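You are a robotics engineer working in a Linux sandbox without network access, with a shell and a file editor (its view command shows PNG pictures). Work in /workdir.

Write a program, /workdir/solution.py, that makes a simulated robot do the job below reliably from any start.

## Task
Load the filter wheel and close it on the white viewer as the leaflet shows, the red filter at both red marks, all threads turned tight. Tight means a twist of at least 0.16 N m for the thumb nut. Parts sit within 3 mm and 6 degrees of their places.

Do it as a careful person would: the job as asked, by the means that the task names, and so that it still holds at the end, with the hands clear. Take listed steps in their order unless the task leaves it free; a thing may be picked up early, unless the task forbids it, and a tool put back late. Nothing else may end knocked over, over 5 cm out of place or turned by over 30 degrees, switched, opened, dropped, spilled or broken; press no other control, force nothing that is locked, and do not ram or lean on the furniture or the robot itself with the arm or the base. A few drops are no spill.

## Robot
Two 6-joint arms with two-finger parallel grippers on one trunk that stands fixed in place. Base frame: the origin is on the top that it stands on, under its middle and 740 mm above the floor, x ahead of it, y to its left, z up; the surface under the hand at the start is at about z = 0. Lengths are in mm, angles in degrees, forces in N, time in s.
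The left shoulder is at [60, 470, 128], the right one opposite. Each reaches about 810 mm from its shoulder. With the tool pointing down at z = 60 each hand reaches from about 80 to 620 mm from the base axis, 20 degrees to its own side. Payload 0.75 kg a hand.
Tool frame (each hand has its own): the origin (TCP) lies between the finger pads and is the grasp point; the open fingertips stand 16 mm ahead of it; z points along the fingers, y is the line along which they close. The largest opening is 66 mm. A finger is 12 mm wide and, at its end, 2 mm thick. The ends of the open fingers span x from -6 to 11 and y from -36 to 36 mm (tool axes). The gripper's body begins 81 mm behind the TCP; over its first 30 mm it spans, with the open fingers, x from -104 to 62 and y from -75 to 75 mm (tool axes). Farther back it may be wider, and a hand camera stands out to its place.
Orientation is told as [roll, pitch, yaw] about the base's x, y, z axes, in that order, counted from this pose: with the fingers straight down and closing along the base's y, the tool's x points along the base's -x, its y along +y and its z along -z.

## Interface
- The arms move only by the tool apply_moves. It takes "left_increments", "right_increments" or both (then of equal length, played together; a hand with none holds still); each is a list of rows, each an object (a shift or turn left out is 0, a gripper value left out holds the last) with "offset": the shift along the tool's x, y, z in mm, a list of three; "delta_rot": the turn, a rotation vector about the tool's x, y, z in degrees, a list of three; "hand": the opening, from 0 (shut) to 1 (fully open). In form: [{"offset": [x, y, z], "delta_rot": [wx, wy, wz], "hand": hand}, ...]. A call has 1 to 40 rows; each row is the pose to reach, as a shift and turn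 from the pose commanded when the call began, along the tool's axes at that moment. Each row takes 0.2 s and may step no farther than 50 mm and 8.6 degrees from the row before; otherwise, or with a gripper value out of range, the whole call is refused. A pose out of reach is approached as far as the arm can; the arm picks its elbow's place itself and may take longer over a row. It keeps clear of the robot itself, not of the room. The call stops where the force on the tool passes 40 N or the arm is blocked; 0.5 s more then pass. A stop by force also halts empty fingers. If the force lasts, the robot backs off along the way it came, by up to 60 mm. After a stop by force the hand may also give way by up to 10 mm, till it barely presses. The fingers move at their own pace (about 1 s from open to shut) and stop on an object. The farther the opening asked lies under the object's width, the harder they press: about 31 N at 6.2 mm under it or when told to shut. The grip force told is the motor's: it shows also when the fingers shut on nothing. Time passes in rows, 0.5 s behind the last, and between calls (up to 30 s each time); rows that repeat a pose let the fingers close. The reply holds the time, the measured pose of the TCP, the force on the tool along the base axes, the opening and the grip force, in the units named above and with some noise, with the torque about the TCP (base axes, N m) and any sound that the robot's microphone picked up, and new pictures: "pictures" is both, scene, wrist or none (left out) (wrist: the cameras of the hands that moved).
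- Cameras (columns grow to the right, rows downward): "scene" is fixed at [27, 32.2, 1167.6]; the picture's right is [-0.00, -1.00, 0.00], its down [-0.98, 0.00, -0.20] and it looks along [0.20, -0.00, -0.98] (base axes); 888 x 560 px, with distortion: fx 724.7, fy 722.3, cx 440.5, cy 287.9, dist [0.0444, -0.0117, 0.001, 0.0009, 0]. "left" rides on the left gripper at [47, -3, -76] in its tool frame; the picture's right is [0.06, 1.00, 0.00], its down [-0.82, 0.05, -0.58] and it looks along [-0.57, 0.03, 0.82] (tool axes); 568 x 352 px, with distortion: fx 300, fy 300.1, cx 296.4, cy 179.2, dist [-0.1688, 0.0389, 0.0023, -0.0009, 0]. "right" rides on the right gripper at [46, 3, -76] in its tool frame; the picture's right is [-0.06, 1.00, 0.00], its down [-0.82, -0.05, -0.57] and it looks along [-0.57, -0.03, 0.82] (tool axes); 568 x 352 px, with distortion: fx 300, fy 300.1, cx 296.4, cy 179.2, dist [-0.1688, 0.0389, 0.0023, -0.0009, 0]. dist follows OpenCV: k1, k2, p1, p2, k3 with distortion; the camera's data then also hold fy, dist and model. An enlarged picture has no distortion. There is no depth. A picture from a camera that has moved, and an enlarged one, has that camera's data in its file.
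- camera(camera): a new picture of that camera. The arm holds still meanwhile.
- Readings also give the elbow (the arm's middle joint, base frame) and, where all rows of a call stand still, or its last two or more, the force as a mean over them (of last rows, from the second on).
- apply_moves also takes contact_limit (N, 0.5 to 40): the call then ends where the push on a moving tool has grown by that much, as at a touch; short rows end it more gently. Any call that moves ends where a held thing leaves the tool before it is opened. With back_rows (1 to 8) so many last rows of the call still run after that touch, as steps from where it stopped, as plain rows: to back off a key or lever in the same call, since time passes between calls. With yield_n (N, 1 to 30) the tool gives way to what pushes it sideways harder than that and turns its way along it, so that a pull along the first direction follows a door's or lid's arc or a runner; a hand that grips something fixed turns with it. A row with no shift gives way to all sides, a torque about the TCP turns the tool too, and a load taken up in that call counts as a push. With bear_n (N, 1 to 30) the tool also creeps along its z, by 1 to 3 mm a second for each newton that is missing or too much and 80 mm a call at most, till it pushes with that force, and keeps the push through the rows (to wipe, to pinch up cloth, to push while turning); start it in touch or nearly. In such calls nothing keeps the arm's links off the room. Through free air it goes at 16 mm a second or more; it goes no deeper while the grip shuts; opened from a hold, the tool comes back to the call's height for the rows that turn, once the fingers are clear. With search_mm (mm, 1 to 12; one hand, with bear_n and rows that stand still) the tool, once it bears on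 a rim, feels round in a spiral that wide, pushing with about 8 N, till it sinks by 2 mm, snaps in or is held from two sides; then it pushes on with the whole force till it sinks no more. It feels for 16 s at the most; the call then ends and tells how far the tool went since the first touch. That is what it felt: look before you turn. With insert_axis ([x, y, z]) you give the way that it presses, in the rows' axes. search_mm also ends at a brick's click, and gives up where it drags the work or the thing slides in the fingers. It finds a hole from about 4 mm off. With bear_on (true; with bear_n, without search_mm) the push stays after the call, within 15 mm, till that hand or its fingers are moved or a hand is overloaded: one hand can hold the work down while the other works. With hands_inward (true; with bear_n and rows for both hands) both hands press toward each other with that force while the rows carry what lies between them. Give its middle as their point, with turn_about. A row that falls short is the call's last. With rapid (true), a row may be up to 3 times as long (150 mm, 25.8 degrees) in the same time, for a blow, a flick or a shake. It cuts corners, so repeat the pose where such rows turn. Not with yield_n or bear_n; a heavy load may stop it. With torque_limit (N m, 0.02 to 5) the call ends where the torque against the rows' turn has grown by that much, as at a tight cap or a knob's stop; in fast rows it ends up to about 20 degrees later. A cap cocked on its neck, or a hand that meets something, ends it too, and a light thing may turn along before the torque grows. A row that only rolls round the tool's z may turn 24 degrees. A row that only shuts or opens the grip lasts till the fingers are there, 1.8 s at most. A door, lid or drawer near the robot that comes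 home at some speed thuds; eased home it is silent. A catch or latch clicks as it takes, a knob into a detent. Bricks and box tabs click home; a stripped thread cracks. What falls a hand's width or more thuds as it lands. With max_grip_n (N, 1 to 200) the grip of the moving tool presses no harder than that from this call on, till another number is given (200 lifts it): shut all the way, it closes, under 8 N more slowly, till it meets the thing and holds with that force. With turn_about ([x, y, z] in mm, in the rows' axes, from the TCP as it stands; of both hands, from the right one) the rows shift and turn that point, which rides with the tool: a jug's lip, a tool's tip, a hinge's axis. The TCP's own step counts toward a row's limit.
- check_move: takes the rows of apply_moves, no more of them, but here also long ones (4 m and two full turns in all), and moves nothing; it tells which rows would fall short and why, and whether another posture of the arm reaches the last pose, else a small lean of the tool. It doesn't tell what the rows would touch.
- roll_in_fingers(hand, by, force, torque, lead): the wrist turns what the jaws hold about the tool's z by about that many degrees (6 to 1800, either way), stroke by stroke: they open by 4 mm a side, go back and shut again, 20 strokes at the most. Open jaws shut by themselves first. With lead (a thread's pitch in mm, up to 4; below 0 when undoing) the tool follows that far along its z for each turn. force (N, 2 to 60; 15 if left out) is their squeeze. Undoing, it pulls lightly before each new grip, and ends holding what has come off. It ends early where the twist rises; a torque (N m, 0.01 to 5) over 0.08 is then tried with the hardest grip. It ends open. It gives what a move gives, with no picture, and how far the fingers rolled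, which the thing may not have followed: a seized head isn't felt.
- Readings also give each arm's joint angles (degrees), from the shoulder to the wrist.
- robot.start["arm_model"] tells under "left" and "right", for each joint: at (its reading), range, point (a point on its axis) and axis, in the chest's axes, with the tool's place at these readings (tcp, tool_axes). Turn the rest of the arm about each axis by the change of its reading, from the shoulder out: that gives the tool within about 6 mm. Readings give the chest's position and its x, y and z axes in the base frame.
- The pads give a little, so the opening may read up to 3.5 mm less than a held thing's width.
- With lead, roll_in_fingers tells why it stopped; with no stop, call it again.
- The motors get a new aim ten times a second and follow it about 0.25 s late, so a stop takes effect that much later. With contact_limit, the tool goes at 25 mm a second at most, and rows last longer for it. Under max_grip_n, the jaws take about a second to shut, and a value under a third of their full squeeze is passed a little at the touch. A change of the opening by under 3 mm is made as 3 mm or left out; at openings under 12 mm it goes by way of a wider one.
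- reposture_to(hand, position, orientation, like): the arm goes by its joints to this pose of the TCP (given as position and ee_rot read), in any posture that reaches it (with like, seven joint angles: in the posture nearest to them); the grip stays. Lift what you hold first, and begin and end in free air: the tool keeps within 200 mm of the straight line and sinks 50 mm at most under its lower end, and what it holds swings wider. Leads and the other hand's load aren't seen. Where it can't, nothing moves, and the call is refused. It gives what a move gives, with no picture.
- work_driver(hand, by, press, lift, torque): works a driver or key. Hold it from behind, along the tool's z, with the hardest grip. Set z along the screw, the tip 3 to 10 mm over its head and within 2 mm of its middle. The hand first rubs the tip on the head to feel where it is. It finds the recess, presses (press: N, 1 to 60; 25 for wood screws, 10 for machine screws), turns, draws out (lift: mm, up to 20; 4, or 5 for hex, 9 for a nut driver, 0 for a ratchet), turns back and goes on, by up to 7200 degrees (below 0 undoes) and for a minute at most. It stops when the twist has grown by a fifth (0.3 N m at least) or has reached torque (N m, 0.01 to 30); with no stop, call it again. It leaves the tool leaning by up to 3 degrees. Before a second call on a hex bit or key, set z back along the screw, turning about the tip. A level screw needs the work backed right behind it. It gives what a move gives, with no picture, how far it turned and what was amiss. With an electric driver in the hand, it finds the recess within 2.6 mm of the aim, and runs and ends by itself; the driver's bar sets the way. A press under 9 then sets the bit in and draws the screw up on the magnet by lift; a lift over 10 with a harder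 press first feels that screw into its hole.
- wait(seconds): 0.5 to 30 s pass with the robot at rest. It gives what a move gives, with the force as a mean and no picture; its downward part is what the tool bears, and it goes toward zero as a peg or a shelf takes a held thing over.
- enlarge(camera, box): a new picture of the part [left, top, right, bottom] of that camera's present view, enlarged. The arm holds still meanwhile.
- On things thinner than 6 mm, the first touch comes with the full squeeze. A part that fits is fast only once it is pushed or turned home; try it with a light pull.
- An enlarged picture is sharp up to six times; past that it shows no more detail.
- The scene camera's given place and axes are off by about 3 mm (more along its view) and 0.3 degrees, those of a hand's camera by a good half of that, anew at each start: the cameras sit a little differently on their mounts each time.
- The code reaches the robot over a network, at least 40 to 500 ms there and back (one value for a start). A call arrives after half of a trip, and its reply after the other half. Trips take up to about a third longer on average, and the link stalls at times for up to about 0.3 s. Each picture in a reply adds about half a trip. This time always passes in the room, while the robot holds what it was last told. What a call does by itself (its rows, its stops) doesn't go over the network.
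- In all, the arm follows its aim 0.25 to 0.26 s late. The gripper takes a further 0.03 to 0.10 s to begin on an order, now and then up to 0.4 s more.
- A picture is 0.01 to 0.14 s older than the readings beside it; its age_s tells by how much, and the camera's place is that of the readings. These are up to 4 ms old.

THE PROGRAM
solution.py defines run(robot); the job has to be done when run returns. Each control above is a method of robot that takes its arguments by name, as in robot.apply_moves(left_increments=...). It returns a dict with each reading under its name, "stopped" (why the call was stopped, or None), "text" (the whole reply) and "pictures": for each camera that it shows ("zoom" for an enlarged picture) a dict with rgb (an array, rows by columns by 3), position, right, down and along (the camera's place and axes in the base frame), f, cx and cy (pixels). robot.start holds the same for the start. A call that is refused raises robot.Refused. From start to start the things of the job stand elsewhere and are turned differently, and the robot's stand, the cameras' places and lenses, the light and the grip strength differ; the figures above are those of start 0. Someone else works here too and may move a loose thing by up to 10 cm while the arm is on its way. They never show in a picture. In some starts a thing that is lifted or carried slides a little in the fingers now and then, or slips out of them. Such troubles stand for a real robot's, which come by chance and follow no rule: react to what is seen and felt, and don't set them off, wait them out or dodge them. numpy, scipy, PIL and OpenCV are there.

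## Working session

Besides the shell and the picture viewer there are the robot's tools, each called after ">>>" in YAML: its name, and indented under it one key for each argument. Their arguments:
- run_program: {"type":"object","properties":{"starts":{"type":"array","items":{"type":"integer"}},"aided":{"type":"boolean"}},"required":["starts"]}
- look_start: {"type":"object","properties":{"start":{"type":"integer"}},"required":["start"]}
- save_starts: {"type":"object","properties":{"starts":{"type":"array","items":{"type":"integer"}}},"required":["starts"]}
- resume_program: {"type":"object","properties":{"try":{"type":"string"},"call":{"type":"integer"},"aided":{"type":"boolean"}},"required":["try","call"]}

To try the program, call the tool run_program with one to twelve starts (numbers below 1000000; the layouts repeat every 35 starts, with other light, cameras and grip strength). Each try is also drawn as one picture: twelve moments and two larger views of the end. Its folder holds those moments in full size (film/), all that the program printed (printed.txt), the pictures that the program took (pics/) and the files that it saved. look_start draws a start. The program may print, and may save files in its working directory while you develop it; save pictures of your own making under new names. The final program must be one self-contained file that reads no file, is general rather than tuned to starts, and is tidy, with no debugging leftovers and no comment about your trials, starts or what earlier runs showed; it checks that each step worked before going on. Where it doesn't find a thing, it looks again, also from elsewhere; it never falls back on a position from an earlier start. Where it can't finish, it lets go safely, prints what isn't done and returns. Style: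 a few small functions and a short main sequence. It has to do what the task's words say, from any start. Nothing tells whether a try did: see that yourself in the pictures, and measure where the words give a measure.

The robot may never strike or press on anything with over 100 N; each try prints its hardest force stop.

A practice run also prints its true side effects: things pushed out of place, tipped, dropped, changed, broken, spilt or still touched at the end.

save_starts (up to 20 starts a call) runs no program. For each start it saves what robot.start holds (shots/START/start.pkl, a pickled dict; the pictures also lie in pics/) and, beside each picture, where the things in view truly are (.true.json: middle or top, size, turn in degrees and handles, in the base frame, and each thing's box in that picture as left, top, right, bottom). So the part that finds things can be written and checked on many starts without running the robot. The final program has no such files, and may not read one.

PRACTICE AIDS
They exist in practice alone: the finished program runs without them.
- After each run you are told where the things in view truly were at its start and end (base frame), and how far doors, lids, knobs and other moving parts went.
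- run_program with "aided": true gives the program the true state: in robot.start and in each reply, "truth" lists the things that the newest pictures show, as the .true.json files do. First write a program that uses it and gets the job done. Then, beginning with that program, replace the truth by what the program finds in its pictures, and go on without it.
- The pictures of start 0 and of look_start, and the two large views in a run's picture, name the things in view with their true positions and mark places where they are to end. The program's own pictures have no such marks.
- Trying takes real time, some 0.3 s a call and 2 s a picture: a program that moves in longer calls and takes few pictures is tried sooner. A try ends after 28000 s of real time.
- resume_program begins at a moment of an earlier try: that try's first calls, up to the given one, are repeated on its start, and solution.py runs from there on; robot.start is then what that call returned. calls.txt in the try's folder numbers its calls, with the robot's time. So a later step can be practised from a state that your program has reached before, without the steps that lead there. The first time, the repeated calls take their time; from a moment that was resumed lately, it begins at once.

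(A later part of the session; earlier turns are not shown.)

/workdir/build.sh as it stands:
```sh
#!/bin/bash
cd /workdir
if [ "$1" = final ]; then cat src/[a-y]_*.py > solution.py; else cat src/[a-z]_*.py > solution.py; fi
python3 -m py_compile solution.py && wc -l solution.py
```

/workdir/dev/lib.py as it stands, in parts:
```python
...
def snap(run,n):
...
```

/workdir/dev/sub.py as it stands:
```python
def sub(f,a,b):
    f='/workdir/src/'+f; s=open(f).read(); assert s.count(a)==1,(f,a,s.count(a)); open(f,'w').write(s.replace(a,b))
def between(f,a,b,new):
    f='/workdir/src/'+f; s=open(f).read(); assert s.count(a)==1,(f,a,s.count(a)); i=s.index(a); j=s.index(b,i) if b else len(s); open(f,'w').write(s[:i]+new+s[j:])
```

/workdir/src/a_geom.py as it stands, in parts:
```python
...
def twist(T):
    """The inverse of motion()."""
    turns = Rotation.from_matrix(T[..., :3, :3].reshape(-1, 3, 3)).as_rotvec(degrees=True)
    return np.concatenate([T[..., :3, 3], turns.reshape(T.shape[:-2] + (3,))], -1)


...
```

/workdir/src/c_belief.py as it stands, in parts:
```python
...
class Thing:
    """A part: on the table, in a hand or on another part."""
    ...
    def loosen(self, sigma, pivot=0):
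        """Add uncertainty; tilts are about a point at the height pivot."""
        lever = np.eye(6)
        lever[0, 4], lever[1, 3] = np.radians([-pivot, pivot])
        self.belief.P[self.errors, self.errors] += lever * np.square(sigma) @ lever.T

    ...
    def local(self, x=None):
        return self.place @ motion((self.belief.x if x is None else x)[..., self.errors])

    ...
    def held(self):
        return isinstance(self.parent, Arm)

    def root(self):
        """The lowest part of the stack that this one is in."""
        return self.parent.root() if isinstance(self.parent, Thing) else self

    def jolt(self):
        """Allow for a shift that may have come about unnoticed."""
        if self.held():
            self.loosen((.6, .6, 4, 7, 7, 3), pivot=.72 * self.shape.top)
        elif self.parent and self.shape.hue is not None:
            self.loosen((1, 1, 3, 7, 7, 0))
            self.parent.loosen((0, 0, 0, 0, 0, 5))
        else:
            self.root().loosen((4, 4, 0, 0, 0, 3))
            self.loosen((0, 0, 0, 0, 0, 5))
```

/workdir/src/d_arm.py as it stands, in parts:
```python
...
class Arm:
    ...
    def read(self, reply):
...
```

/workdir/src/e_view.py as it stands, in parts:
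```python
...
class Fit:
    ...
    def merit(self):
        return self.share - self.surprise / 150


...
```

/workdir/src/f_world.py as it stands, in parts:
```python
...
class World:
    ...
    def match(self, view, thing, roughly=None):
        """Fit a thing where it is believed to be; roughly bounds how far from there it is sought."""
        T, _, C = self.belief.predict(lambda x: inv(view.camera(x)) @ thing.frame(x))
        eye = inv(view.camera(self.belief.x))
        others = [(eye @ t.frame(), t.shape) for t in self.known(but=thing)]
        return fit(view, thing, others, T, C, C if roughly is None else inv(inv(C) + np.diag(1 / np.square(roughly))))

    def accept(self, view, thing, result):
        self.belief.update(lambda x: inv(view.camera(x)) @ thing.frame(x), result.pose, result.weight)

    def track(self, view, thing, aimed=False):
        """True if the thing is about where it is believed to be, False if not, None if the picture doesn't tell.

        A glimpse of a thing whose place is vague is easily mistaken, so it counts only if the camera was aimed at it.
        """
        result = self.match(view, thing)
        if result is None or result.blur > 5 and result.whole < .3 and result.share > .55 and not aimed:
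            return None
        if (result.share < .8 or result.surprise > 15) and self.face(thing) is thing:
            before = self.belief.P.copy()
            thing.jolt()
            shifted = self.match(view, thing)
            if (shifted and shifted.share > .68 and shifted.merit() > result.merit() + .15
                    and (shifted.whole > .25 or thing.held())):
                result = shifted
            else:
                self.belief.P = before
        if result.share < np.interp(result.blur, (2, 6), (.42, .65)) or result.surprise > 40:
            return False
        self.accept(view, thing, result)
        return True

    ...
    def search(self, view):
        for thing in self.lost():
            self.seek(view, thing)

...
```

```bash
cd /workdir && cat dev/lib.py && cat dev/t11.py && cat dev/brief.sh dev/drops.sh
```

```text
import glob,pickle,time,json,sys
exec(''.join(open(f).read() for f in sorted(glob.glob('/workdir/src/[a-y]_*.py'))))
np.set_printoptions(precision=2,suppress=True,linewidth=170)
ST=[0,1,3,4,8,9,10,14,19,21,29,32]
NAMES=dict(leaflet='leaflet',viewer='filter viewer',wheel='filter wheel',cover='wheel cover',nut='thumb nut',**{c:c+' filter' for c in HUES})
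def truepose(name,t):
    t=t[NAMES[name]]
    if name=='leaflet': return pose(*t['centre'][:2],rz=t['yaw']+90)@pose(-96.5)
    return pose(*t['centre'][:2],rz=t['yaw']-90)
def tile(ims,n):
    h=max(i.shape[0] for i in ims); w=max(i.shape[1] for i in ims)
    ims=[np.pad(i,((0,h-i.shape[0]),(0,w-i.shape[1]),(0,0))) for i in ims]
    while len(ims)%n: ims.append(ims[0]*0)
    return np.vstack([np.hstack(ims[i:i+n]) for i in range(0,len(ims),n)])
def draw(w,view,z=1,names=None,gain=1):
    im=cv2.resize((255*(view.rgb/255)**(1/gain)).astype(np.uint8),None,fx=z,fy=z,interpolation=cv2.INTER_CUBIC); eye=inv(view.camera(w.belief.x))
    sol=[(eye@t.frame(),t.shape) for t in w.known()]
    cs,_=cv2.findContours(cv2.resize(view.free.astype(np.uint8),None,fx=z,fy=z,interpolation=0),cv2.RETR_LIST,cv2.CHAIN_APPROX_SIMPLE); cv2.drawContours(im,cs,-1,(0,120,255),1)
    for t in w.known():
        if names and t.name not in names: continue
        T=eye@t.frame(); E=view.visible(T,t.edges,sol)
        if not len(E): continue
        u=view.outline(T,E)[0]; p,n,f=view.trace(t.shape,E,T,1.5); g=f&(abs(((p-u)*n).sum(1))<1)
        for a,b in zip(u,g): cv2.circle(im,tuple((((a+.5)*z-.5)*16).astype(int)),16,(0,255,0) if b else (255,0,255),-1,shift=4)
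    return im
def save(name,im): cv2.imwrite('/workdir/tmp/'+name+'.png',im[:,:,::-1])
_START=None
def snap(run,n):
    global _START
    p,side,st=pickle.load(open(f'/workdir/runs/{run}/v{n:03d}.pkl','rb')); p['rgb']=cv2.imdecode(p['rgb'],1)
    if _START is None: _START=pickle.load(open('/workdir/shots/0/start.pkl','rb'))
    w=World(_START); w.belief.x,w.belief.P=st['x'],st['P']; A={a.side:a for a in w.arms}
    for a,(q,wd,sl,op) in zip(w.arms,st['arms']): a.q,a.width,a.slack,a.opening=q,wd,sl,op
    for k,(par,pl,attrs) in st['things'].items(): t=w.things[k]; t.parent=None if par is None else A.get(par) or w.things[par]; t.place=pl; vars(t).update(attrs)
    return w,(w.hand_view(A[side],p) if side else w.scene_view(p))
exec(open('/workdir/dev/lib.py').read())
import re
seqs=[]
for d in sorted(glob.glob('/workdir/runs/*_start*')):
    r=d.split('/')[-1]
    if int(r[:3]) not in (28,31,33,34): continue
    cur=None
    for l in open(d+'/log.txt'):
        if re.search(r'> pick_up \w+ nut',l): cur=[]; seqs.append((r,cur))
        elif cur is not None and re.search(r'> lower|> let_go|> recover|DROPPING|STOPPED',l): cur=None
        elif cur is not None:
            m=re.search(r' v(\d+) nut| v(\d+) .*\| nut',l)
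            if m: cur.append(int(m[1] or m[2]))
def loosen(self,sigma,pivot=0):
    lever=np.eye(6); lever[0,4],lever[1,3]=-np.radians(pivot),np.radians(pivot)
    self.belief.P[self.errors,self.errors]+=lever*np.square(sigma)@lever.T
old=Thing.jolt
def variant(k):
    Thing.jolt=old if k=='a' else lambda self: loosen(self,(.5,.5,3.5,6,6,3),.72*self.shape.top) if self.held() else old(self)
    z,s0,s3={'a':(0,1.5,0),'d':(0,1.5,1.5),'e':(0,1.5,3),'f':(0,3,3),'g':(.5,2.5,2.5),'h':(1,1.5,3)}[k]
    NUT.key=np.vstack([circle(19,z,1,NEAR,spacing=s0),circle(14.3,17,1,FAR)])
    NUT.more=np.vstack([circle(19,3,1,FAR),circle(4.3,18,1)]+([circle(19,3,1,NEAR,spacing=s3)] if s3 else []))
res={k:[] for k in sys.argv[1]}
for r,ns in seqs:
    if len(ns)<3: continue
    S=[snap(r,n) for n in ns[:4]]; line=r[1:3]+'_'+r[9:]
    for k in res:
        variant(k); first=None; state=None; sh=[]
        for w,v in S:
            t=w.things['nut']; t.edges=np.vstack([NUT.key,NUT.more]); keep=w.belief.x.copy(),w.belief.P.copy(),t.place
            if state is not None:
                t.put(t.parent,inv(t.parent.frame())@v.camera(w.belief.x)@state[0],(0,)*6); w.belief.P[t.errors,t.errors]=state[1]; t.loosen((.3,.3,.2,.7,.7,.5))
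            ok=w.track(v,t,True); T=inv(v.camera(w.belief.x))@t.frame(); m=w.match(v,t); sh.append(m.share if m else 0)
            state=T,w.belief.P[t.errors,t.errors].copy()*(1 if first is not None else .3)
            if first is None: first=T; f0=twist(inv(keep[2])@t.local())
            w.belief.x,w.belief.P,t.place=keep
        d=twist(inv(first)@T); res[k].append([radial(d),d[2],radial(d[3:]),min(sh),f0[2],sh[0]])
        line+=f" | {k} l{radial(d):.1f} z{d[2]:.1f} t{radial(d[3:]):.0f} s{min(sh):.2f}"
    if max(max(x[-1][0],abs(x[-1][1])) for x in res.values())>1: print(line,flush=True)
for k,x in res.items(): x=np.array(x); print(k,len(x),'rms',np.sqrt((x[:,:3]**2).mean(0)),'share',x[:,3].mean().round(2),x[:,3].min().round(2),'first z',x[:,4].mean().round(2),x[:,4].std().round(2),'first share',x[:,5].mean().round(2),np.sort(x[:,5])[:3])
#!/bin/bash
# usage: brief.sh runprefix
for d in runs/$1*; do echo "== $d"; awk '/> install/{f=1} f' $d/log.txt | grep -E "found|DOUBT|circle [a-z]+ [234]|TROUBLE|STOPPED.*(force|left the|blocked)|recover|(lower|approach|sight|release|line_up|screw_on) False|out of reach|waystation|Traceback|thud|crack" | sed -E 's/ +/ /g' | cut -c1-${2:-70} | uniq -f2 | head -${3:-14} | paste -sd'|' ; grep wheelyaw $d/log.txt | awk '{print $4}' | paste -sd' '; done
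for d in runs/$1*; do echo "== $d"; awk '/> install/{f=1} f' $d/log.txt | grep -E "LANDED|found|RESULT FAIL|DOUBT|TROUBLE|STOPPED.*(force|left the|blocked)|(lower|approach|sight|release|line_up|screw_on) False|Traceback" | sed -E 's/ +/ /g; s/^([0-9]+) c[0-9]+/\1/' | cut -c1-75 | uniq -f1 | head -${2:-30} | paste -sd'|'; done
```

```bash
cd /workdir && cat > dev/t12.py <<'EOF'
exec(open('/workdir/dev/lib.py').read())
import re
new=Thing.jolt
def mk(sig,piv):
    def j(self):
        if self.held(): self.loosen(sig,piv*self.shape.top)
        else: new(self)
    return j
V=dict(old=mk((1.2,1.2,3.5,5,5,3),0),new=new)
for d in sorted(glob.glob('/workdir/runs/034_start*')):
    r=d.split('/')[-1]
    for l in open(d+'/log.txt'):
        m=re.search(r' v(\d+) (\w\w\w) ([\d.]+)/(\d+)',l)
        if not m or (float(m[3])>=.8 and int(m[4])<=15): continue
        w,v=snap(r,int(m[1]))
        t=[t for t in w.things.values() if t.held()]
        if not t or t[0].name[:3]!=m[2]: continue
        t=t[0]; line=f"{r[4:]} v{m[1]} {t.name} {m[3]}/{m[4]}"
        for k,j in V.items():
            Thing.jolt=j; keep=w.belief.x.copy(),w.belief.P.copy(); T0=t.local()
            ok=w.track(v,t,True); mm=w.match(v,t); dd=twist(inv(T0)@t.local())
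            line+=f" | {k} {ok} s{mm.share if mm else 0:.2f} {np.round(dd[:5],0).astype(int).tolist()}"
            w.belief.x,w.belief.P=keep
        print(line,flush=True)
EOF
timeout 550 python3 dev/t12.py | cut -c1-170 | head -70
```

```text
start101 v70 purple 0.17/1 | old True s0.69 [-1, 1, 0, 5, 4] | new True s0.73 [-1, 1, 0, 6, 4]
start101 v89 green 0.76/0 | old True s0.75 [0, 0, 0, 0, 0] | new True s0.75 [0, 0, 0, 0, 0]
start101 v90 green 0.66/0 | old True s0.66 [0, 0, 0, 0, 0] | new True s0.66 [0, 0, 0, 0, 0]
start101 v91 green 0.66/0 | old True s0.65 [0, 0, 0, 0, 0] | new True s0.65 [0, 0, 0, 0, 0]
start101 v120 cover 0.71/9 | old True s0.85 [0, -1, 0, 0, 0] | new True s0.85 [0, -1, 0, 0, 0]
start101 v134 nut 0.64/0 | old True s0.62 [0, 0, 0, 0, 0] | new True s0.62 [0, 0, 0, 0, 0]
start101 v135 nut 0.72/0 | old True s0.71 [0, 0, 0, 0, 0] | new True s0.71 [0, 0, 0, 0, 0]
start101 v136 nut 0.74/0 | old True s0.73 [0, 0, 0, 0, 0] | new True s0.73 [0, 0, 0, 0, 0]
start101 v137 nut 0.77/3 | old True s0.84 [-1, 0, -1, 0, 4] | new True s0.83 [-1, 0, -1, 0, 4]
start102 v56 red 0.39/0 | old True s0.94 [-1, 0, 0, 0, 6] | new True s0.97 [-1, 0, 1, 0, 6]
start102 v76 green 0.20/1 | old False s0.20 [0, 0, 0, 0, 0] | new True s0.70 [-2, 3, -1, 11, 7]
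start102 v117 nut 0.76/0 | old True s0.72 [0, 0, 0, 0, 0] | new True s0.72 [0, 0, 0, 0, 0]
start106 v36 wheel 0.75/0 | old True s0.77 [0, 0, 0, 0, 0] | new True s0.77 [0, 0, 0, 0, 0]
start106 v104 cover 0.42/5 | old True s0.93 [2, 1, 0, 3, -6] | new True s0.93 [2, 1, 0, 3, -6]
start106 v113 nut 0.75/0 | old True s0.70 [0, 0, 0, 0, 0] | new True s0.70 [0, 0, 0, 0, 0]
start109 v56 red 0.44/3 | old True s1.00 [1, 0, 0, 1, -6] | new True s1.00 [1, 0, 0, 1, -6]
start109 v58 red 0.74/11 | old True s0.77 [0, 0, 0, 0, 2] | new True s0.77 [0, 0, 0, 0, 2]
start109 v65 purple 0.67/0 | old True s0.67 [0, 0, 0, 0, 0] | new True s0.67 [0, 0, 0, 0, 0]
start109 v66 purple 0.67/0 | old True s0.67 [0, 0, 0, 0, 0] | new True s0.67 [0, 0, 0, 0, 0]
start109 v67 purple 0.64/0 | old True s0.64 [0, 0, 0, 0, 0] | new True s0.64 [0, 0, 0, 0, 0]
start109 v75 green 0.72/0 | old True s0.73 [0, 0, 0, 0, 0] | new True s0.73 [0, 0, 0, 0, 0]
start109 v76 green 0.71/0 | old True s0.73 [0, 0, 0, 0, 0] | new True s0.73 [0, 0, 0, 0, 0]
start109 v125 nut 0.65/0 | old True s0.65 [0, 0, 0, 0, 0] | new True s0.65 [0, 0, 0, 0, 0]
start109 v126 nut 0.78/0 | old True s0.76 [0, 0, 0, 0, 0] | new True s0.76 [0, 0, 0, 0, 0]
start110 v66 red 0.71/4 | old True s1.00 [0, 0, 0, 4, 1] | new True s1.00 [0, 1, 0, 5, 1]
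start110 v89 green 0.73/0 | old True s0.74 [0, 0, 0, 0, 0] | new True s0.74 [0, 0, 0, 0, 0]
start110 v90 green 0.73/0 | old True s0.74 [0, 0, 0, 0, 0] | new True s0.74 [0, 0, 0, 0, 0]
start110 v91 green 0.71/0 | old True s0.69 [0, 0, 0, 0, 0] | new True s0.69 [0, 0, 0, 0, 0]
start110 v126 nut 0.64/0 | old True s0.67 [0, 0, 0, 0, 0] | new True s0.67 [0, 0, 0, 0, 0]
start110 v127 nut 0.67/0 | old True s0.68 [0, 0, 0, 0, 0] | new True s0.68 [0, 0, 0, 0, 0]
start113 v26 wheel 0.20/11 | old True s0.96 [2, 0, -11, 0, -1] | new True s0.96 [2, 0, -11, 0, -1]
start113 v89 green 0.97/16 | old True s0.97 [0, 0, 0, -2, -2] | new True s0.97 [0, 0, 0, -2, -2]
start114 v47 yellow 0.45/2 | old True s0.97 [1, 0, 1, 1, -8] | new True s0.97 [1, 0, 0, 1, -9]
start114 v52 red 0.74/4 | old True s0.72 [0, -1, 0, -1, 4] | new True s0.72 [0, -1, 0, -1, 4]
start114 v127 nut 0.64/0 | old True s0.65 [0, 0, 0, 0, 0] | new True s0.65 [0, 0, 0, 0, 0]
start114 v128 nut 0.64/0 | old True s0.66 [0, 0, 0, 0, 0] | new True s0.66 [0, 0, 0, 0, 0]
start115 v98 orange 0.61/3 | old True s0.91 [1, 1, 0, 3, -4] | new True s0.91 [1, 1, 0, 3, -4]
start115 v118 nut 0.54/0 | old True s0.62 [0, 0, 0, 0, 0] | new True s0.62 [0, 0, 0, 0, 0]
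start115 v119 nut 0.57/0 | old True s0.57 [0, 0, 0, 0, 0] | new True s0.57 [0, 0, 0, 0, 0]
start115 v120 nut 0.53/0 | old True s0.63 [0, 0, 0, 0, 0] | new True s0.63 [0, 0, 0, 0, 0]
start115 v121 nut 0.63/0 | old True s0.65 [0, 0, 0, 0, 0] | new True s0.65 [0, 0, 0, 0, 0]
start116 v25 wheel 0.74/0 | old True s0.74 [0, 0, 0, 0, 0] | new True s0.74 [0, 0, 0, 0, 0]
start116 v29 wheel 0.75/0 | old True s0.75 [0, 0, 0, 0, 0] | new True s0.75 [0, 0, 0, 0, 0]
start116 v54 red 0.64/1 | old False s0.64 [0, 0, 0, 0, 0] | new False s0.64 [0, 0, 0, 0, 0]
start117 v45 yellow 0.43/1 | old True s0.97 [1, 0, 1, 2, -6] | new True s0.91 [1, 0, 1, 2, -6]
start117 v60 red 0.61/3 | old True s0.93 [1, -1, 1, -5, -5] | new True s0.86 [3, -3, -2, -10, -10]
start117 v62 red 0.79/0 | old True s0.78 [0, 0, 0, 0, 0] | new True s0.78 [0, 0, 0, 0, 0]
start117 v63 red 0.75/1 | old True s0.77 [0, 0, 0, 0, -1] | new True s0.77 [0, 0, 0, 0, -1]
start117 v64 red 0.78/0 | old True s0.79 [0, 0, 0, 0, 0] | new True s0.79 [0, 0, 0, 0, 0]
start117 v117 nut 0.70/0 | old True s0.67 [0, 0, 0, 0, 0] | new True s0.67 [0, 0, 0, 0, 0]
start117 v118 nut 0.71/0 | old True s0.72 [0, 0, 0, 0, 0] | new True s0.72 [0, 0, 0, 0, 0]
start118 v109 nut 0.63/0 | old True s0.65 [0, 0, 0, 0, 0] | new True s0.65 [0, 0, 0, 0, 0]
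start118 v110 nut 0.79/0 | old True s0.72 [0, 0, 0, 0, 0] | new True s0.72 [0, 0, 0, 0, 0]
start118 v111 nut 0.79/0 | old True s0.68 [0, 0, 0, 0, 0] | new True s0.68 [0, 0, 0, 0, 0]
start118 v112 nut 0.79/0 | old True s0.69 [0, 0, 0, 0, 0] | new True s0.69 [0, 0, 0, 0, 0]
start119 v80 orange 0.79/1 | old True s0.81 [0, 0, 0, -1, -1] | new True s0.81 [0, 0, 0, -1, -1]
start119 v81 orange 0.79/0 | old True s0.79 [0, 0, 0, 0, 0] | new True s0.79 [0, 0, 0, 0, 0]
start119 v82 orange 0.79/3 | old True s0.83 [0, 0, 0, 0, 1] | new True s0.83 [0, 0, 0, 0, 1]
start119 v100 cover 0.83/26 | old True s0.86 [0, -1, 0, -3, 0] | new True s0.85 [0, -1, 0, -3, 0]
start119 v114 nut 0.79/0 | old True s0.75 [-1, 0, 0, 0, 1] | new True s0.75 [-1, 0, 0, 0, 1]
start119 v116 nut 0.66/1 | old True s0.68 [0, 0, 0, 0, 0] | new True s0.68 [0, 0, 0, 0, 0]
start119 v117 nut 0.71/0 | old True s0.72 [0, 0, 0, 0, 1] | new True s0.72 [0, 0, 0, 0, 1]
start119 v118 nut 0.70/0 | old True s0.74 [0, 0, 0, 0, 0] | new True s0.74 [0, 0, 0, 0, 0]
start119 v119 nut 0.74/0 | old True s0.71 [0, 0, 0, 0, 1] | new True s0.71 [0, 0, 0, 0, 1]
start119 v120 nut 0.74/0 | old True s0.73 [0, 0, 0, 0, 0] | new True s0.73 [0, 0, 0, 0, 0]
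start119 v121 nut 0.75/2 | old True s0.66 [0, 0, 0, 0, 0] | new True s0.80 [-1, 0, -1, 0, 3]
start119 v122 nut 0.66/0 | old True s0.74 [0, 0, 0, 0, 0] | new True s0.74 [0, 0, 0, 0, 0]
start119 v124 nut 0.79/0 | old True s0.79 [0, 0, 0, 0, 0] | new True s0.79 [0, 0, 0, 0, 0]
start119 v125 nut 0.78/0 | old True s0.76 [0, 0, 0, 0, 0] | new True s0.76 [0, 0, 0, 0, 0]
start119 v126 nut 0.77/0 | old True s0.74 [0, 0, 0, 0, 0] | new True s0.74 [0, 0, 0, 0, 0]
```

```bash
cd /workdir && cat > /tmp/e1.py <<'EOF'
exec(open('/workdir/dev/sub.py').read())
between('f_world.py', '''            before = self.belief.P.copy()
            thing.jolt()''', '''        if result.share < np.interp''', '''            result = self.rematch(view, thing, result)
''')
sub('f_world.py', '''    def accept(self, view, thing, result):''', '''    def rematch(self, view, thing, result):
        """A fit that allows for a shift of the thing, if it is clearly better than the one at hand."""
        before = after = self.belief.P
        bar = result.merit() + .15
        for size in (.6, 1):
            self.belief.P = before.copy()
            thing.jolt(size)
            shifted = self.match(view, thing)
            if shifted and shifted.share > .68 and shifted.merit() > bar and (shifted.whole > .25 or thing.held()):
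                result, bar, after = shifted, shifted.merit(), self.belief.P
        self.belief.P = after
        return result

    def accept(self, view, thing, result):''')
sub('c_belief.py', '''    def jolt(self):''', '''    def jolt(self, size):''')
sub('c_belief.py', '''self.loosen((.6, .6, 4, 7, 7, 3), pivot''', '''self.loosen(size * np.array([.6, .6, 5, 7, 7, 3]), pivot''')
sub('c_belief.py', '''self.loosen((1, 1, 3, 7, 7, 0))''', '''self.loosen(size * np.array([1, 1, 3, 7, 7, 0]))''')
sub('c_belief.py', '''self.root().loosen((4, 4, 0, 0, 0, 3))''', '''self.root().loosen(size * np.array([4, 4, 0, 0, 0, 3]))''')
EOF
cat dev/sub.py; python3 /tmp/e1.py; sed -n '/def rematch/,/def review/p' src/f_world.py
```

```text
def sub(f,a,b):
    f='/workdir/src/'+f; s=open(f).read(); assert s.count(a)==1,(f,a,s.count(a)); open(f,'w').write(s.replace(a,b))
def between(f,a,b,new):
    f='/workdir/src/'+f; s=open(f).read(); assert s.count(a)==1,(f,a,s.count(a)); i=s.index(a); j=s.index(b,i) if b else len(s); open(f,'w').write(s[:i]+new+s[j:])
    def rematch(self, view, thing, result):
        """A fit that allows for a shift of the thing, if it is clearly better than the one at hand."""
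        before = after = self.belief.P
        bar = result.merit() + .15
        for size in (.6, 1):
            self.belief.P = before.copy()
            thing.jolt(size)
            shifted = self.match(view, thing)
            if shifted and shifted.share > .68 and shifted.merit() > bar and (shifted.whole > .25 or thing.held()):
                result, bar, after = shifted, shifted.merit(), self.belief.P
        self.belief.P = after
        return result

    def accept(self, view, thing, result):
        self.belief.update(lambda x: inv(view.camera(x)) @ thing.frame(x), result.pose, result.weight)

    def track(self, view, thing, aimed=False):
        """True if the thing is about where it is believed to be, False if not, None if the picture doesn't tell.

        A glimpse of a thing whose place is vague is easily mistaken, so it counts only if the camera was aimed at it.
        """
        result = self.match(view, thing)
        if result is None or result.blur > 5 and result.whole < .3 and result.share > .55 and not aimed:
            return None
        if (result.share < .8 or result.surprise > 15) and self.face(thing) is thing:
            result = self.rematch(view, thing, result)
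        if result.share < np.interp(result.blur, (2, 6), (.42, .65)) or result.surprise > 40:
            return False
        self.accept(view, thing, result)
        return True

    def review(self, view, within=2000, aim=None):
```

```bash
cd /workdir && cat > dev/t12.py <<'EOF'
exec(open('/workdir/dev/lib.py').read())
import re
for d in sorted(glob.glob('/workdir/runs/03[14]_start*')):
    r=d.split('/')[-1]
    for l in open(d+'/log.txt'):
        m=re.search(r' v(\d+) (\w\w\w) ([\d.]+)/(\d+)',l)
        if not m or (float(m[3])>=.8 and int(m[4])<=15): continue
        w,v=snap(r,int(m[1]))
        t=[t for t in w.things.values() if t.held()]
        if not t or t[0].name[:3]!=m[2]: continue
        t=t[0]; line=f"{r[1:3]}_{r[9:]} v{m[1]} {t.name} {m[3]}/{m[4]}"
        T0=t.local()
        ok=w.track(v,t,True); mm=w.match(v,t); dd=twist(inv(T0)@t.local())
        line+=f" | {ok} s{mm.share if mm else 0:.2f} {np.round(dd[:5],0).astype(int).tolist()}"
        if not ok or abs(dd[:5]).max()>1.5: print(line,flush=True)
EOF
timeout 570 python3 dev/t12.py | cut -c1-170 | head -70
```

```text
31_103 v28 blue 0.34/0 | True s0.97 [-1, 1, 0, 3, 5]
31_103 v97 cover 0.86/23 | True s0.85 [1, 0, 0, 0, -3]
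31_104 v72 orange 0.34/3 | True s0.90 [2, 0, 0, -1, -8]
31_104 v73 orange 0.29/0 | True s1.00 [-1, 0, 0, 1, 5]
31_104 v106 nut 0.59/8 | True s0.82 [1, -1, -2, -2, -4]
31_105 v110 cover 0.89/18 | True s0.89 [1, 0, 0, 0, -3]
31_105 v118 nut 0.71/0 | True s0.78 [-1, 1, 1, 3, 1]
31_106 v41 wheel 0.95/19 | True s0.95 [0, 1, 0, 2, -1]
31_106 v53 wheel 0.98/30 | True s0.98 [1, 1, 0, 3, -2]
31_106 v54 wheel 0.52/13 | True s1.00 [1, 2, 0, 4, -3]
31_106 v84 wheel 0.95/67 | True s0.96 [-1, 2, 0, 4, 3]
31_106 v93 wheel 0.97/37 | True s0.97 [-1, 1, 0, 3, 2]
31_106 v100 wheel 0.95/73 | True s0.96 [-1, 2, 0, 4, 3]
31_106 v109 wheel 0.93/19 | True s0.93 [0, 1, 0, 2, 1]
31_106 v130 blue 0.65/4 | True s0.93 [1, 0, 0, 1, -8]
31_106 v133 blue 0.64/1 | True s0.98 [-1, 0, 2, 0, 7]
31_106 v144 yellow 0.73/1 | True s0.99 [1, 0, 1, 1, -5]
31_106 v179 green 0.20/1 | True s1.00 [1, 0, 0, -1, -7]
31_106 v180 green 0.45/10 | True s0.93 [-1, 0, 0, 1, 8]
31_106 v189 orange 0.22/0 | True s1.00 [-2, 0, 1, 1, 9]
31_106 v193 orange 0.19/1 | True s1.00 [2, 0, 0, -1, -10]
31_108 v68 purple 0.98/19 | True s0.95 [0, 0, 0, -1, -3]
31_108 v106 cover 0.91/20 | True s0.90 [0, 0, 0, 2, -1]
31_109 v10 wheel 0.46/34 | True s0.94 [0, 0, -6, -1, 1]
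31_110 v126 green 0.68/10 | True s0.76 [0, -1, -1, -2, 0]
31_110 v139 orange 0.77/7 | True s1.00 [-2, 0, 0, -1, 8]
31_110 v141 orange 0.14/0 | True s0.92 [2, 0, 0, 0, -8]
31_110 v157 cover 0.93/42 | True s0.93 [-1, -1, 0, -2, 4]
31_110 v158 cover 0.91/19 | True s0.91 [0, 0, 0, 1, -2]
31_111 v45 yellow 0.68/10 | True s1.00 [0, 0, -3, 0, 0]
31_111 v94 orange 0.28/1 | True s1.00 [-1, -1, 0, -4, 5]
31_112 v92 orange 0.75/6 | True s1.00 [0, 1, 0, 7, 0]
31_112 v93 orange 0.30/3 | True s0.95 [0, -1, 0, -7, 0]
31_112 v104 cover 0.88/31 | True s0.88 [1, 0, 0, 0, -4]
34_101 v70 purple 0.17/1 | True s0.71 [-1, 1, 0, 6, 4]
34_101 v137 nut 0.77/3 | True s0.81 [-1, 0, -1, 0, 4]
34_102 v56 red 0.39/0 | True s0.98 [-1, 0, 1, 0, 6]
34_102 v76 green 0.20/1 | True s0.70 [-1, 2, 0, 9, 6]
34_106 v104 cover 0.42/5 | True s0.93 [2, 1, 0, 3, -6]
34_109 v56 red 0.44/3 | True s1.00 [1, 0, 0, 1, -6]
34_109 v58 red 0.74/11 | True s0.77 [0, 0, 0, 0, 2]
34_109 v125 nut 0.65/0 | True s0.81 [0, 0, -1, 1, 2]
34_110 v66 red 0.71/4 | True s1.00 [0, 1, 0, 5, 1]
34_113 v26 wheel 0.20/11 | True s0.96 [2, 0, -11, 0, -1]
34_113 v89 green 0.97/16 | True s0.97 [0, 0, 0, -2, -2]
34_114 v47 yellow 0.45/2 | True s0.95 [1, 0, 0, 1, -9]
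34_114 v52 red 0.74/4 | True s0.72 [0, -1, 0, -1, 4]
34_115 v98 orange 0.61/3 | True s0.91 [1, 1, 0, 3, -4]
34_116 v54 red 0.64/1 | False s0.64 [0, 0, 0, 0, 0]
34_117 v45 yellow 0.43/1 | True s0.91 [1, 0, 1, 2, -6]
34_117 v60 red 0.61/3 | True s0.94 [1, -1, 0, -5, -5]
34_119 v100 cover 0.83/26 | True s0.86 [0, -1, 0, -3, 0]
34_119 v121 nut 0.75/2 | True s0.80 [-1, 0, -1, 0, 3]
```

```bash
cd /workdir && ./build.sh && cp solution.py wip/sol_035.py
```

```text
1493 solution.py
```

>>> run_program:
  starts: [120,121,122,123,124,125,126,127,128,129,130,131]

```text
start 120: the program ran to its end; ended at 683 s after 463 calls; force stops 0; side effects: none; picture: runs/035_start120/film.png
truly, at the start (base frame, mm): filter viewer middle [355.0, 3.0, 44.0], turned -117.0 degrees; filter wheel middle [337.0, 274.0, 15.0], turned 168.0 degrees; red filter middle [226.0, -423.0, 8.0], turned 44.0 degrees; yellow filter middle [200.0, 488.0, 8.0], turned -75.0 degrees; blue filter middle [528.0, 498.0, 8.0], turned -104.0 degrees; orange filter middle [236.0, -357.0, 8.0], turned -82.0 degrees; green filter middle [169.0, -173.0, 8.0], turned 140.0 degrees; purple filter middle [172.0, -260.0, 8.0], turned -176.0 degrees; wheel cover middle [377.0, -280.0, 8.0], turned -176.0 degrees; thumb nut middle [95.0, 211.0, 9.0], turned -136.0 degrees; leaflet middle [614.0, 0.0, 133.0], turned -90.0 degrees
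truly, at the end (base frame, mm): filter viewer middle [296.0, -21.0, 44.0], turned -116.0 degrees; filter wheel middle [295.0, -21.0, 57.0], turned -117.0 degrees; red filter middle [249.0, 2.0, 53.0], turned 124.0 degrees; yellow filter middle [252.0, -50.0, 53.0], turned -60.0 degrees; blue filter middle [298.0, -73.0, 53.0], turned -172.0 degrees; orange filter middle [342.0, -44.0, 53.0], turned 4.0 degrees; green filter middle [339.0, 8.0, 53.0], turned 88.0 degrees; purple filter middle [293.0, 31.0, 53.0], turned 174.0 degrees; wheel cover middle [295.0, -21.0, 68.0], turned -117.0 degrees; thumb nut middle [296.0, -21.0, 86.0], turned -38.0 degrees
truly, parts that move: light switch rocker turns from -7 (shut) to 7 (open) degrees: 7 at the start, 7 to 7 on the way, 7 at the end

start 121: the program ran to its end; ended at 643 s after 397 calls; force stops 0; side effects: none; picture: runs/035_start121/film.png
truly, at the start (base frame, mm): filter viewer middle [328.0, 82.0, 44.0], turned -85.0 degrees; filter wheel middle [225.0, 300.0, 15.0], turned -76.0 degrees; red filter middle [306.0, -364.0, 8.0], turned -80.0 degrees; yellow filter middle [209.0, 468.0, 8.0], turned -114.0 degrees; blue filter middle [497.0, 427.0, 8.0], turned 62.0 degrees; orange filter middle [493.0, -362.0, 8.0], turned 65.0 degrees; green filter middle [205.0, -86.0, 8.0], turned -114.0 degrees; purple filter middle [215.0, -307.0, 8.0], turned 145.0 degrees; wheel cover middle [364.0, -139.0, 8.0], turned 88.0 degrees; thumb nut middle [479.0, 307.0, 9.0], turned 154.0 degrees; leaflet middle [615.0, 12.0, 133.0], turned -90.0 degrees
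truly, at the end (base frame, mm): filter viewer middle [328.0, 82.0, 44.0], turned -85.0 degrees; filter wheel middle [328.0, 82.0, 57.0], turned -85.0 degrees; red filter middle [276.0, 78.0, 53.0], turned -33.0 degrees; yellow filter middle [306.0, 35.0, 53.0], turned 124.0 degrees; blue filter middle [357.0, 40.0, 53.0], turned 18.0 degrees; orange filter middle [380.0, 86.0, 53.0], turned 106.0 degrees; green filter middle [350.0, 130.0, 53.0], turned -43.0 degrees; purple filter middle [298.0, 124.0, 53.0], turned 86.0 degrees; wheel cover middle [328.0, 82.0, 68.0], turned 95.0 degrees; thumb nut middle [328.0, 82.0, 86.0], turned 116.0 degrees; aperture ring middle [270.0, -880.0, 9.0], turned -90.0 degrees; large lens cell middle [390.0, -860.0, 10.0], turned -90.0 degrees
truly, parts that move: light switch rocker turns from -7 (shut) to 7 (open) degrees: 7 at the start, 7 to 7 on the way, 7 at the end

start 122: the program ran to its end; ended at 627 s after 381 calls; force stops 0; side effects: none; picture: runs/035_start122/film.png
truly, at the start (base frame, mm): filter viewer middle [308.0, 49.0, 44.0], turned -109.0 degrees; filter wheel middle [231.0, 300.0, 15.0], turned 103.0 degrees; red filter middle [158.0, -308.0, 8.0], turned -42.0 degrees; yellow filter middle [212.0, 552.0, 8.0], turned 170.0 degrees; blue filter middle [324.0, 463.0, 8.0], turned 20.0 degrees; orange filter middle [402.0, -393.0, 8.0], turned -97.0 degrees; green filter middle [124.0, -164.0, 8.0], turned 56.0 degrees; purple filter middle [225.0, -291.0, 8.0], turned 2.0 degrees; wheel cover middle [388.0, -223.0, 8.0], turned -147.0 degrees; thumb nut middle [419.0, 257.0, 9.0], turned 18.0 degrees; leaflet middle [614.0, 50.0, 133.0], turned -90.0 degrees
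truly, at the end (base frame, mm): filter viewer middle [308.0, 50.0, 44.0], turned -109.0 degrees; filter wheel middle [308.0, 50.0, 57.0], turned -109.0 degrees; red filter middle [259.0, 66.0, 53.0], turned 11.0 degrees; yellow filter middle [269.0, 15.0, 53.0], turned 51.0 degrees; blue filter middle [319.0, -1.0, 53.0], turned -42.0 degrees; orange filter middle [358.0, 33.0, 53.0], turned -7.0 degrees; green filter middle [348.0, 84.0, 53.0], turned -9.0 degrees; purple filter middle [299.0, 101.0, 53.0], turned 27.0 degrees; wheel cover middle [308.0, 50.0, 68.0], turned -109.0 degrees; thumb nut middle [308.0, 50.0, 86.0], turned -12.0 degrees; large lens cell middle [390.0, -860.0, 10.0], turned -90.0 degrees

start 123: the program ran to its end; ended at 660 s after 445 calls; force stops 0; side effects: none; picture: runs/035_start123/film.png
truly, at the start (base frame, mm): filter viewer middle [321.0, 19.0, 44.0], turned 6.0 degrees; filter wheel middle [353.0, 293.0, 15.0], turned -67.0 degrees; yellow filter middle [200.0, 349.0, 8.0], turned 156.0 degrees; blue filter middle [197.0, 434.0, 8.0], turned -13.0 degrees; orange filter middle [452.0, -395.0, 8.0], turned 155.0 degrees; green filter middle [155.0, -35.0, 8.0], turned -42.0 degrees; purple filter middle [209.0, -157.0, 8.0], turned 15.0 degrees; wheel cover middle [358.0, -206.0, 8.0], turned 122.0 degrees; thumb nut middle [520.0, 348.0, 9.0], turned 142.0 degrees; leaflet middle [585.0, 11.0, 133.0], turned -92.0 degrees
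truly, at the end (base frame, mm): filter viewer middle [321.0, 19.0, 44.0], turned 6.0 degrees; filter wheel middle [321.0, 19.0, 57.0], turned 7.0 degrees; red filter middle [327.0, -32.0, 53.0], turned 150.0 degrees; yellow filter middle [369.0, -2.0, 53.0], turned 137.0 degrees; blue filter middle [363.0, 50.0, 53.0], turned 40.0 degrees; orange filter middle [315.0, 70.0, 53.0], turned -145.0 degrees; green filter middle [273.0, 39.0, 53.0], turned -159.0 degrees; purple filter middle [280.0, -12.0, 53.0], turned -26.0 degrees; wheel cover middle [349.0, -132.0, 29.0], turned 114.0 degrees; thumb nut middle [520.0, 348.0, 9.0], turned 142.0 degrees; leaflet middle [585.0, 11.0, 133.0], turned -92.0 degrees
Stopped, as not found: cover. Not done: the cover on the wheel, the covered wheel at the red mark, the thumb nut tight

start 124: the program ran to its end; ended at 594 s after 391 calls; force stops 0; side effects: none; picture: runs/035_start124/film.png
truly, at the start (base frame, mm): filter viewer middle [290.0, 50.0, 44.0], turned -90.0 degrees; filter wheel middle [250.0, 258.0, 15.0], turned 89.0 degrees; red filter middle [312.0, -298.0, 8.0], turned 72.0 degrees; yellow filter middle [258.0, 483.0, 8.0], turned -11.0 degrees; blue filter middle [404.0, 485.0, 8.0], turned -10.0 degrees; orange filter middle [451.0, -412.0, 8.0], turned -94.0 degrees; green filter middle [130.0, -104.0, 8.0], turned 31.0 degrees; purple filter middle [236.0, -299.0, 8.0], turned -10.0 degrees; wheel cover middle [287.0, -158.0, 8.0], turned -76.0 degrees; thumb nut middle [370.0, 386.0, 9.0], turned 39.0 degrees; leaflet middle [528.0, 56.0, 133.0], turned -93.0 degrees
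truly, at the end (base frame, mm): filter viewer middle [289.0, 51.0, 44.0], turned -90.0 degrees; filter wheel middle [289.0, 51.0, 57.0], turned -90.0 degrees; red filter middle [237.0, 51.0, 53.0], turned 87.0 degrees; yellow filter middle [263.0, 6.0, 53.0], turned -106.0 degrees; blue filter middle [316.0, 7.0, 53.0], turned -125.0 degrees; orange filter middle [341.0, 51.0, 53.0], turned -59.0 degrees; green filter middle [315.0, 97.0, 53.0], turned -49.0 degrees; purple filter middle [263.0, 96.0, 53.0], turned 25.0 degrees; wheel cover middle [289.0, 51.0, 68.0], turned -90.0 degrees; thumb nut middle [289.0, 51.0, 86.0], turned 8.0 degrees; large lens cell middle [340.0, -860.0, 10.0], turned -90.0 degrees; aperture ring middle [220.0, -880.0, 9.0], turned -90.0 degrees; light switch rocker middle [686.0, 700.0, 403.0], turned to 7.0 degrees (shut -7.0, open 7.0)
truly, parts that move: light switch rocker turns from -7 (shut) to 7 (open) degrees: 7 at the start, 7 to 7 on the way, 7 at the end

start 125: the program ran to its end; ended at 638 s after 402 calls; force stops 0; side effects: none; picture: runs/035_start125/film.png
truly, at the start (base frame, mm): filter viewer middle [387.0, 59.0, 44.0], turned -91.0 degrees; filter wheel middle [308.0, 330.0, 15.0], turned -105.0 degrees; red filter middle [173.0, -356.0, 8.0], turned -26.0 degrees; yellow filter middle [316.0, 555.0, 8.0], turned 55.0 degrees; blue filter middle [406.0, 481.0, 8.0], turned 93.0 degrees; orange filter middle [431.0, -418.0, 8.0], turned -166.0 degrees; green filter middle [149.0, -77.0, 8.0], turned 63.0 degrees; purple filter middle [263.0, -139.0, 8.0], turned 87.0 degrees; wheel cover middle [401.0, -209.0, 8.0], turned 167.0 degrees; thumb nut middle [144.0, 62.0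, 9.0], turned -110.0 degrees; leaflet middle [614.0, 50.0, 133.0], turned -90.0 degrees
truly, at the end (base frame, mm): filter viewer middle [386.0, 59.0, 44.0], turned -91.0 degrees; filter wheel middle [387.0, 59.0, 57.0], turned -91.0 degrees; red filter middle [335.0, 61.0, 53.0], turned 100.0 degrees; yellow filter middle [360.0, 15.0, 53.0], turned -52.0 degrees; blue filter middle [411.0, 14.0, 53.0], turned 50.0 degrees; orange filter middle [439.0, 58.0, 53.0], turned -124.0 degrees; green filter middle [414.0, 104.0, 53.0], turned -177.0 degrees; purple filter middle [362.0, 105.0, 53.0], turned 114.0 degrees; wheel cover middle [387.0, 60.0, 68.0], turned -151.0 degrees; thumb nut middle [386.0, 59.0, 86.0], turned -15.0 degrees; large lens cell middle [390.0, -860.0, 10.0], turned -90.0 degrees

start 126: the program ran to its end; ended at 582 s after 377 calls; force stops 0; side effects: none; picture: runs/035_start126/film.png
truly, at the start (base frame, mm): filter viewer middle [337.0, -27.0, 44.0], turned 170.0 degrees; filter wheel middle [314.0, 198.0, 15.0], turned -17.0 degrees; red filter middle [238.0, -502.0, 8.0], turned 63.0 degrees; yellow filter middle [172.0, 210.0, 8.0], turned -6.0 degrees; blue filter middle [286.0, 438.0, 8.0], turned 135.0 degrees; orange filter middle [408.0, -488.0, 8.0], turned 95.0 degrees; green filter middle [123.0, -122.0, 8.0], turned 139.0 degrees; purple filter middle [172.0, -311.0, 8.0], turned 14.0 degrees; wheel cover middle [376.0, -342.0, 8.0], turned -50.0 degrees; thumb nut middle [475.0, 197.0, 9.0], turned 108.0 degrees; leaflet middle [614.0, -50.0, 133.0], turned -90.0 degrees
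truly, at the end (base frame, mm): filter viewer middle [337.0, -27.0, 44.0], turned 170.0 degrees; filter wheel middle [337.0, -27.0, 57.0], turned 169.0 degrees; red filter middle [346.0, 24.0, 53.0], turned 147.0 degrees; yellow filter middle [297.0, 6.0, 53.0], turned -25.0 degrees; blue filter middle [288.0, -45.0, 53.0], turned 113.0 degrees; orange filter middle [327.0, -79.0, 53.0], turned 149.0 degrees; green filter middle [376.0, -61.0, 53.0], turned 64.0 degrees; purple filter middle [386.0, -10.0, 53.0], turned 10.0 degrees; wheel cover middle [337.0, -27.0, 68.0], turned -10.0 degrees; thumb nut middle [337.0, -27.0, 86.0], turned 1.0 degrees

start 127: the program ran to its end; ended at 1037 s after 524 calls; force stops 0; side effects: none; picture: runs/035_start127/film.png
truly, at the start (base frame, mm): filter viewer middle [373.0, 11.0, 44.0], turned -111.0 degrees; filter wheel middle [361.0, 223.0, 15.0], turned -94.0 degrees; red filter middle [284.0, -386.0, 8.0], turned -162.0 degrees; yellow filter middle [118.0, 348.0, 8.0], turned 84.0 degrees; blue filter middle [393.0, 465.0, 8.0], turned 166.0 degrees; orange filter middle [403.0, -508.0, 8.0], turned -164.0 degrees; green filter middle [122.0, -176.0, 8.0], turned -102.0 degrees; purple filter middle [188.0, -114.0, 8.0], turned 167.0 degrees; wheel cover middle [470.0, -320.0, 8.0], turned 14.0 degrees; thumb nut middle [498.0, 381.0, 9.0], turned -127.0 degrees; leaflet middle [610.0, 58.0, 133.0], turned -88.0 degrees
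truly, at the end (base frame, mm): filter viewer middle [373.0, 11.0, 44.0], turned -111.0 degrees; filter wheel middle [373.0, 11.0, 57.0], turned -110.0 degrees; red filter middle [324.0, 28.0, 53.0], turned -76.0 degrees; yellow filter middle [334.0, -23.0, 53.0], turned 140.0 degrees; blue filter middle [383.0, -40.0, 53.0], turned 96.0 degrees; orange filter middle [422.0, -7.0, 53.0], turned -136.0 degrees; green filter middle [413.0, 45.0, 53.0], turned -163.0 degrees; purple filter middle [364.0, 62.0, 53.0], turned 147.0 degrees; wheel cover middle [374.0, 11.0, 68.0], turned 70.0 degrees; thumb nut middle [373.0, 11.0, 86.0], turned -174.0 degrees

start 128: the program ran to its end; ended at 739 s after 483 calls; force stops 0; side effects: none; picture: runs/035_start128/film.png
truly, at the start (base frame, mm): filter viewer middle [310.0, 22.0, 44.0], turned -178.0 degrees; filter wheel middle [344.0, 268.0, 15.0], turned -63.0 degrees; red filter middle [169.0, -332.0, 8.0], turned -136.0 degrees; yellow filter middle [380.0, 424.0, 8.0], turned 122.0 degrees; blue filter middle [251.0, 512.0, 8.0], turned -74.0 degrees; orange filter middle [448.0, -367.0, 8.0], turned 85.0 degrees; green filter middle [101.0, -8.0, 8.0], turned 84.0 degrees; purple filter middle [178.0, -121.0, 8.0], turned 143.0 degrees; wheel cover middle [377.0, -199.0, 8.0], turned -89.0 degrees; leaflet middle [604.0, 113.0, 133.0], turned -86.0 degrees
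truly, at the end (base frame, mm): filter viewer middle [310.0, 22.0, 44.0], turned -178.0 degrees; filter wheel middle [310.0, 22.0, 57.0], turned -178.0 degrees; red filter middle [308.0, 74.0, 53.0], turned 25.0 degrees; yellow filter middle [264.0, 47.0, 53.0], turned 67.0 degrees; blue filter middle [266.0, -5.0, 53.0], turned -152.0 degrees; orange filter middle [312.0, -30.0, 53.0], turned 162.0 degrees; green filter middle [356.0, -2.0, 53.0], turned -8.0 degrees; purple filter middle [354.0, 50.0, 53.0], turned 91.0 degrees; wheel cover middle [310.0, 23.0, 68.0], turned -58.0 degrees; thumb nut middle [310.0, 22.0, 86.0], turned -52.0 degrees; aperture ring middle [270.0, -880.0, 9.0], turned -90.0 degrees; large lens cell middle [390.0, -860.0, 10.0], turned -90.0 degrees

start 129: the program ran to its end; ended at 550 s after 363 calls; force stops 0; side effects: none; picture: runs/035_start129/film.png
truly, at the start (base frame, mm): filter viewer middle [324.0, -59.0, 44.0], turned 41.0 degrees; filter wheel middle [353.0, 206.0, 15.0], turned -175.0 degrees; red filter middle [310.0, -299.0, 8.0], turned 13.0 degrees; yellow filter middle [277.0, 334.0, 8.0], turned 90.0 degrees; blue filter middle [217.0, 453.0, 8.0], turned -87.0 degrees; orange filter middle [347.0, -406.0, 8.0], turned -13.0 degrees; green filter middle [93.0, -172.0, 8.0], turned -60.0 degrees; purple filter middle [240.0, -236.0, 8.0], turned 141.0 degrees; wheel cover middle [475.0, -321.0, 8.0], turned 178.0 degrees; thumb nut middle [418.0, 361.0, 9.0], turned -119.0 degrees; leaflet middle [590.0, 32.0, 133.0], turned -91.0 degrees
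truly, at the end (base frame, mm): filter viewer middle [324.0, -59.0, 44.0], turned 41.0 degrees; filter wheel middle [324.0, -59.0, 57.0], turned 41.0 degrees; red filter middle [358.0, -98.0, 53.0], turned 62.0 degrees; yellow filter middle [375.0, -49.0, 53.0], turned 86.0 degrees; blue filter middle [341.0, -10.0, 53.0], turned -161.0 degrees; orange filter middle [290.0, -20.0, 53.0], turned 77.0 degrees; green filter middle [273.0, -69.0, 53.0], turned -143.0 degrees; purple filter middle [307.0, -108.0, 53.0], turned 150.0 degrees; wheel cover middle [324.0, -59.0, 68.0], turned -139.0 degrees; thumb nut middle [324.0, -59.0, 86.0], turned 163.0 degrees

start 130: the program ran to its end; ended at 515 s after 361 calls; force stops 0; side effects: none; picture: runs/035_start130/film.png
truly, at the start (base frame, mm): filter viewer middle [269.0, 36.0, 44.0], turned -12.0 degrees; filter wheel middle [246.0, 262.0, 15.0], turned -174.0 degrees; red filter middle [393.0, -388.0, 8.0], turned -99.0 degrees; yellow filter middle [251.0, 405.0, 8.0], turned -44.0 degrees; blue filter middle [371.0, 517.0, 8.0], turned -99.0 degrees; orange filter middle [312.0, -373.0, 8.0], turned -57.0 degrees; green filter middle [180.0, -124.0, 8.0], turned 113.0 degrees; purple filter middle [150.0, -346.0, 8.0], turned 7.0 degrees; wheel cover middle [383.0, -197.0, 8.0], turned -101.0 degrees; thumb nut middle [415.0, 224.0, 9.0], turned 16.0 degrees; leaflet middle [615.0, 70.0, 133.0], turned -90.0 degrees
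truly, at the end (base frame, mm): filter viewer middle [269.0, 36.0, 44.0], turned -12.0 degrees; filter wheel middle [269.0, 36.0, 57.0], turned -12.0 degrees; red filter middle [258.0, -15.0, 53.0], turned -49.0 degrees; yellow filter middle [308.0, 1.0, 53.0], turned -88.0 degrees; blue filter middle [318.0, 52.0, 53.0], turned -141.0 degrees; orange filter middle [280.0, 87.0, 53.0], turned -11.0 degrees; green filter middle [230.0, 71.0, 53.0], turned 100.0 degrees; purple filter middle [220.0, 19.0, 53.0], turned 1.0 degrees; wheel cover middle [269.0, 36.0, 68.0], turned -72.0 degrees; thumb nut middle [269.0, 36.0, 86.0], turned -18.0 degrees; aperture ring middle [270.0, -880.0, 9.0], turned -90.0 degrees; large lens cell middle [390.0, -860.0, 10.0], turned -90.0 degrees

start 131: the program ran to its end; ended at 636 s after 384 calls; force stops 0; side effects: none; picture: runs/035_start131/film.png
truly, at the start (base frame, mm): filter viewer middle [348.0, 22.0, 44.0], turned -80.0 degrees; filter wheel middle [257.0, 267.0, 15.0], turned -71.0 degrees; red filter middle [322.0, -423.0, 8.0], turned 49.0 degrees; yellow filter middle [324.0, 427.0, 8.0], turned 55.0 degrees; blue filter middle [504.0, 397.0, 8.0], turned -119.0 degrees; orange filter middle [526.0, -415.0, 8.0], turned -35.0 degrees; green filter middle [166.0, -46.0, 8.0], turned 95.0 degrees; purple filter middle [113.0, -322.0, 8.0], turned 160.0 degrees; wheel cover middle [384.0, -229.0, 8.0], turned -111.0 degrees; thumb nut middle [488.0, 262.0, 9.0], turned 156.0 degrees; leaflet middle [607.0, -29.0, 133.0], turned -88.0 degrees
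truly, at the end (base frame, mm): filter viewer middle [348.0, 22.0, 44.0], turned -81.0 degrees; filter wheel middle [348.0, 22.0, 57.0], turned -80.0 degrees; red filter middle [297.0, 14.0, 53.0], turned 52.0 degrees; yellow filter middle [329.0, -26.0, 53.0], turned -11.0 degrees; blue filter middle [381.0, -17.0, 53.0], turned -162.0 degrees; orange filter middle [399.0, 31.0, 53.0], turned 7.0 degrees; green filter middle [366.0, 71.0, 53.0], turned 8.0 degrees; purple filter middle [315.0, 62.0, 53.0], turned 24.0 degrees; wheel cover middle [347.0, 22.0, 68.0], turned -80.0 degrees; thumb nut middle [348.0, 22.0, 86.0], turned 114.0 degrees
truly, parts that move: light switch rocker turns from -7 (shut) to 7 (open) degrees: 7 at the start, 7 to 7 on the way, 7 at the end
```

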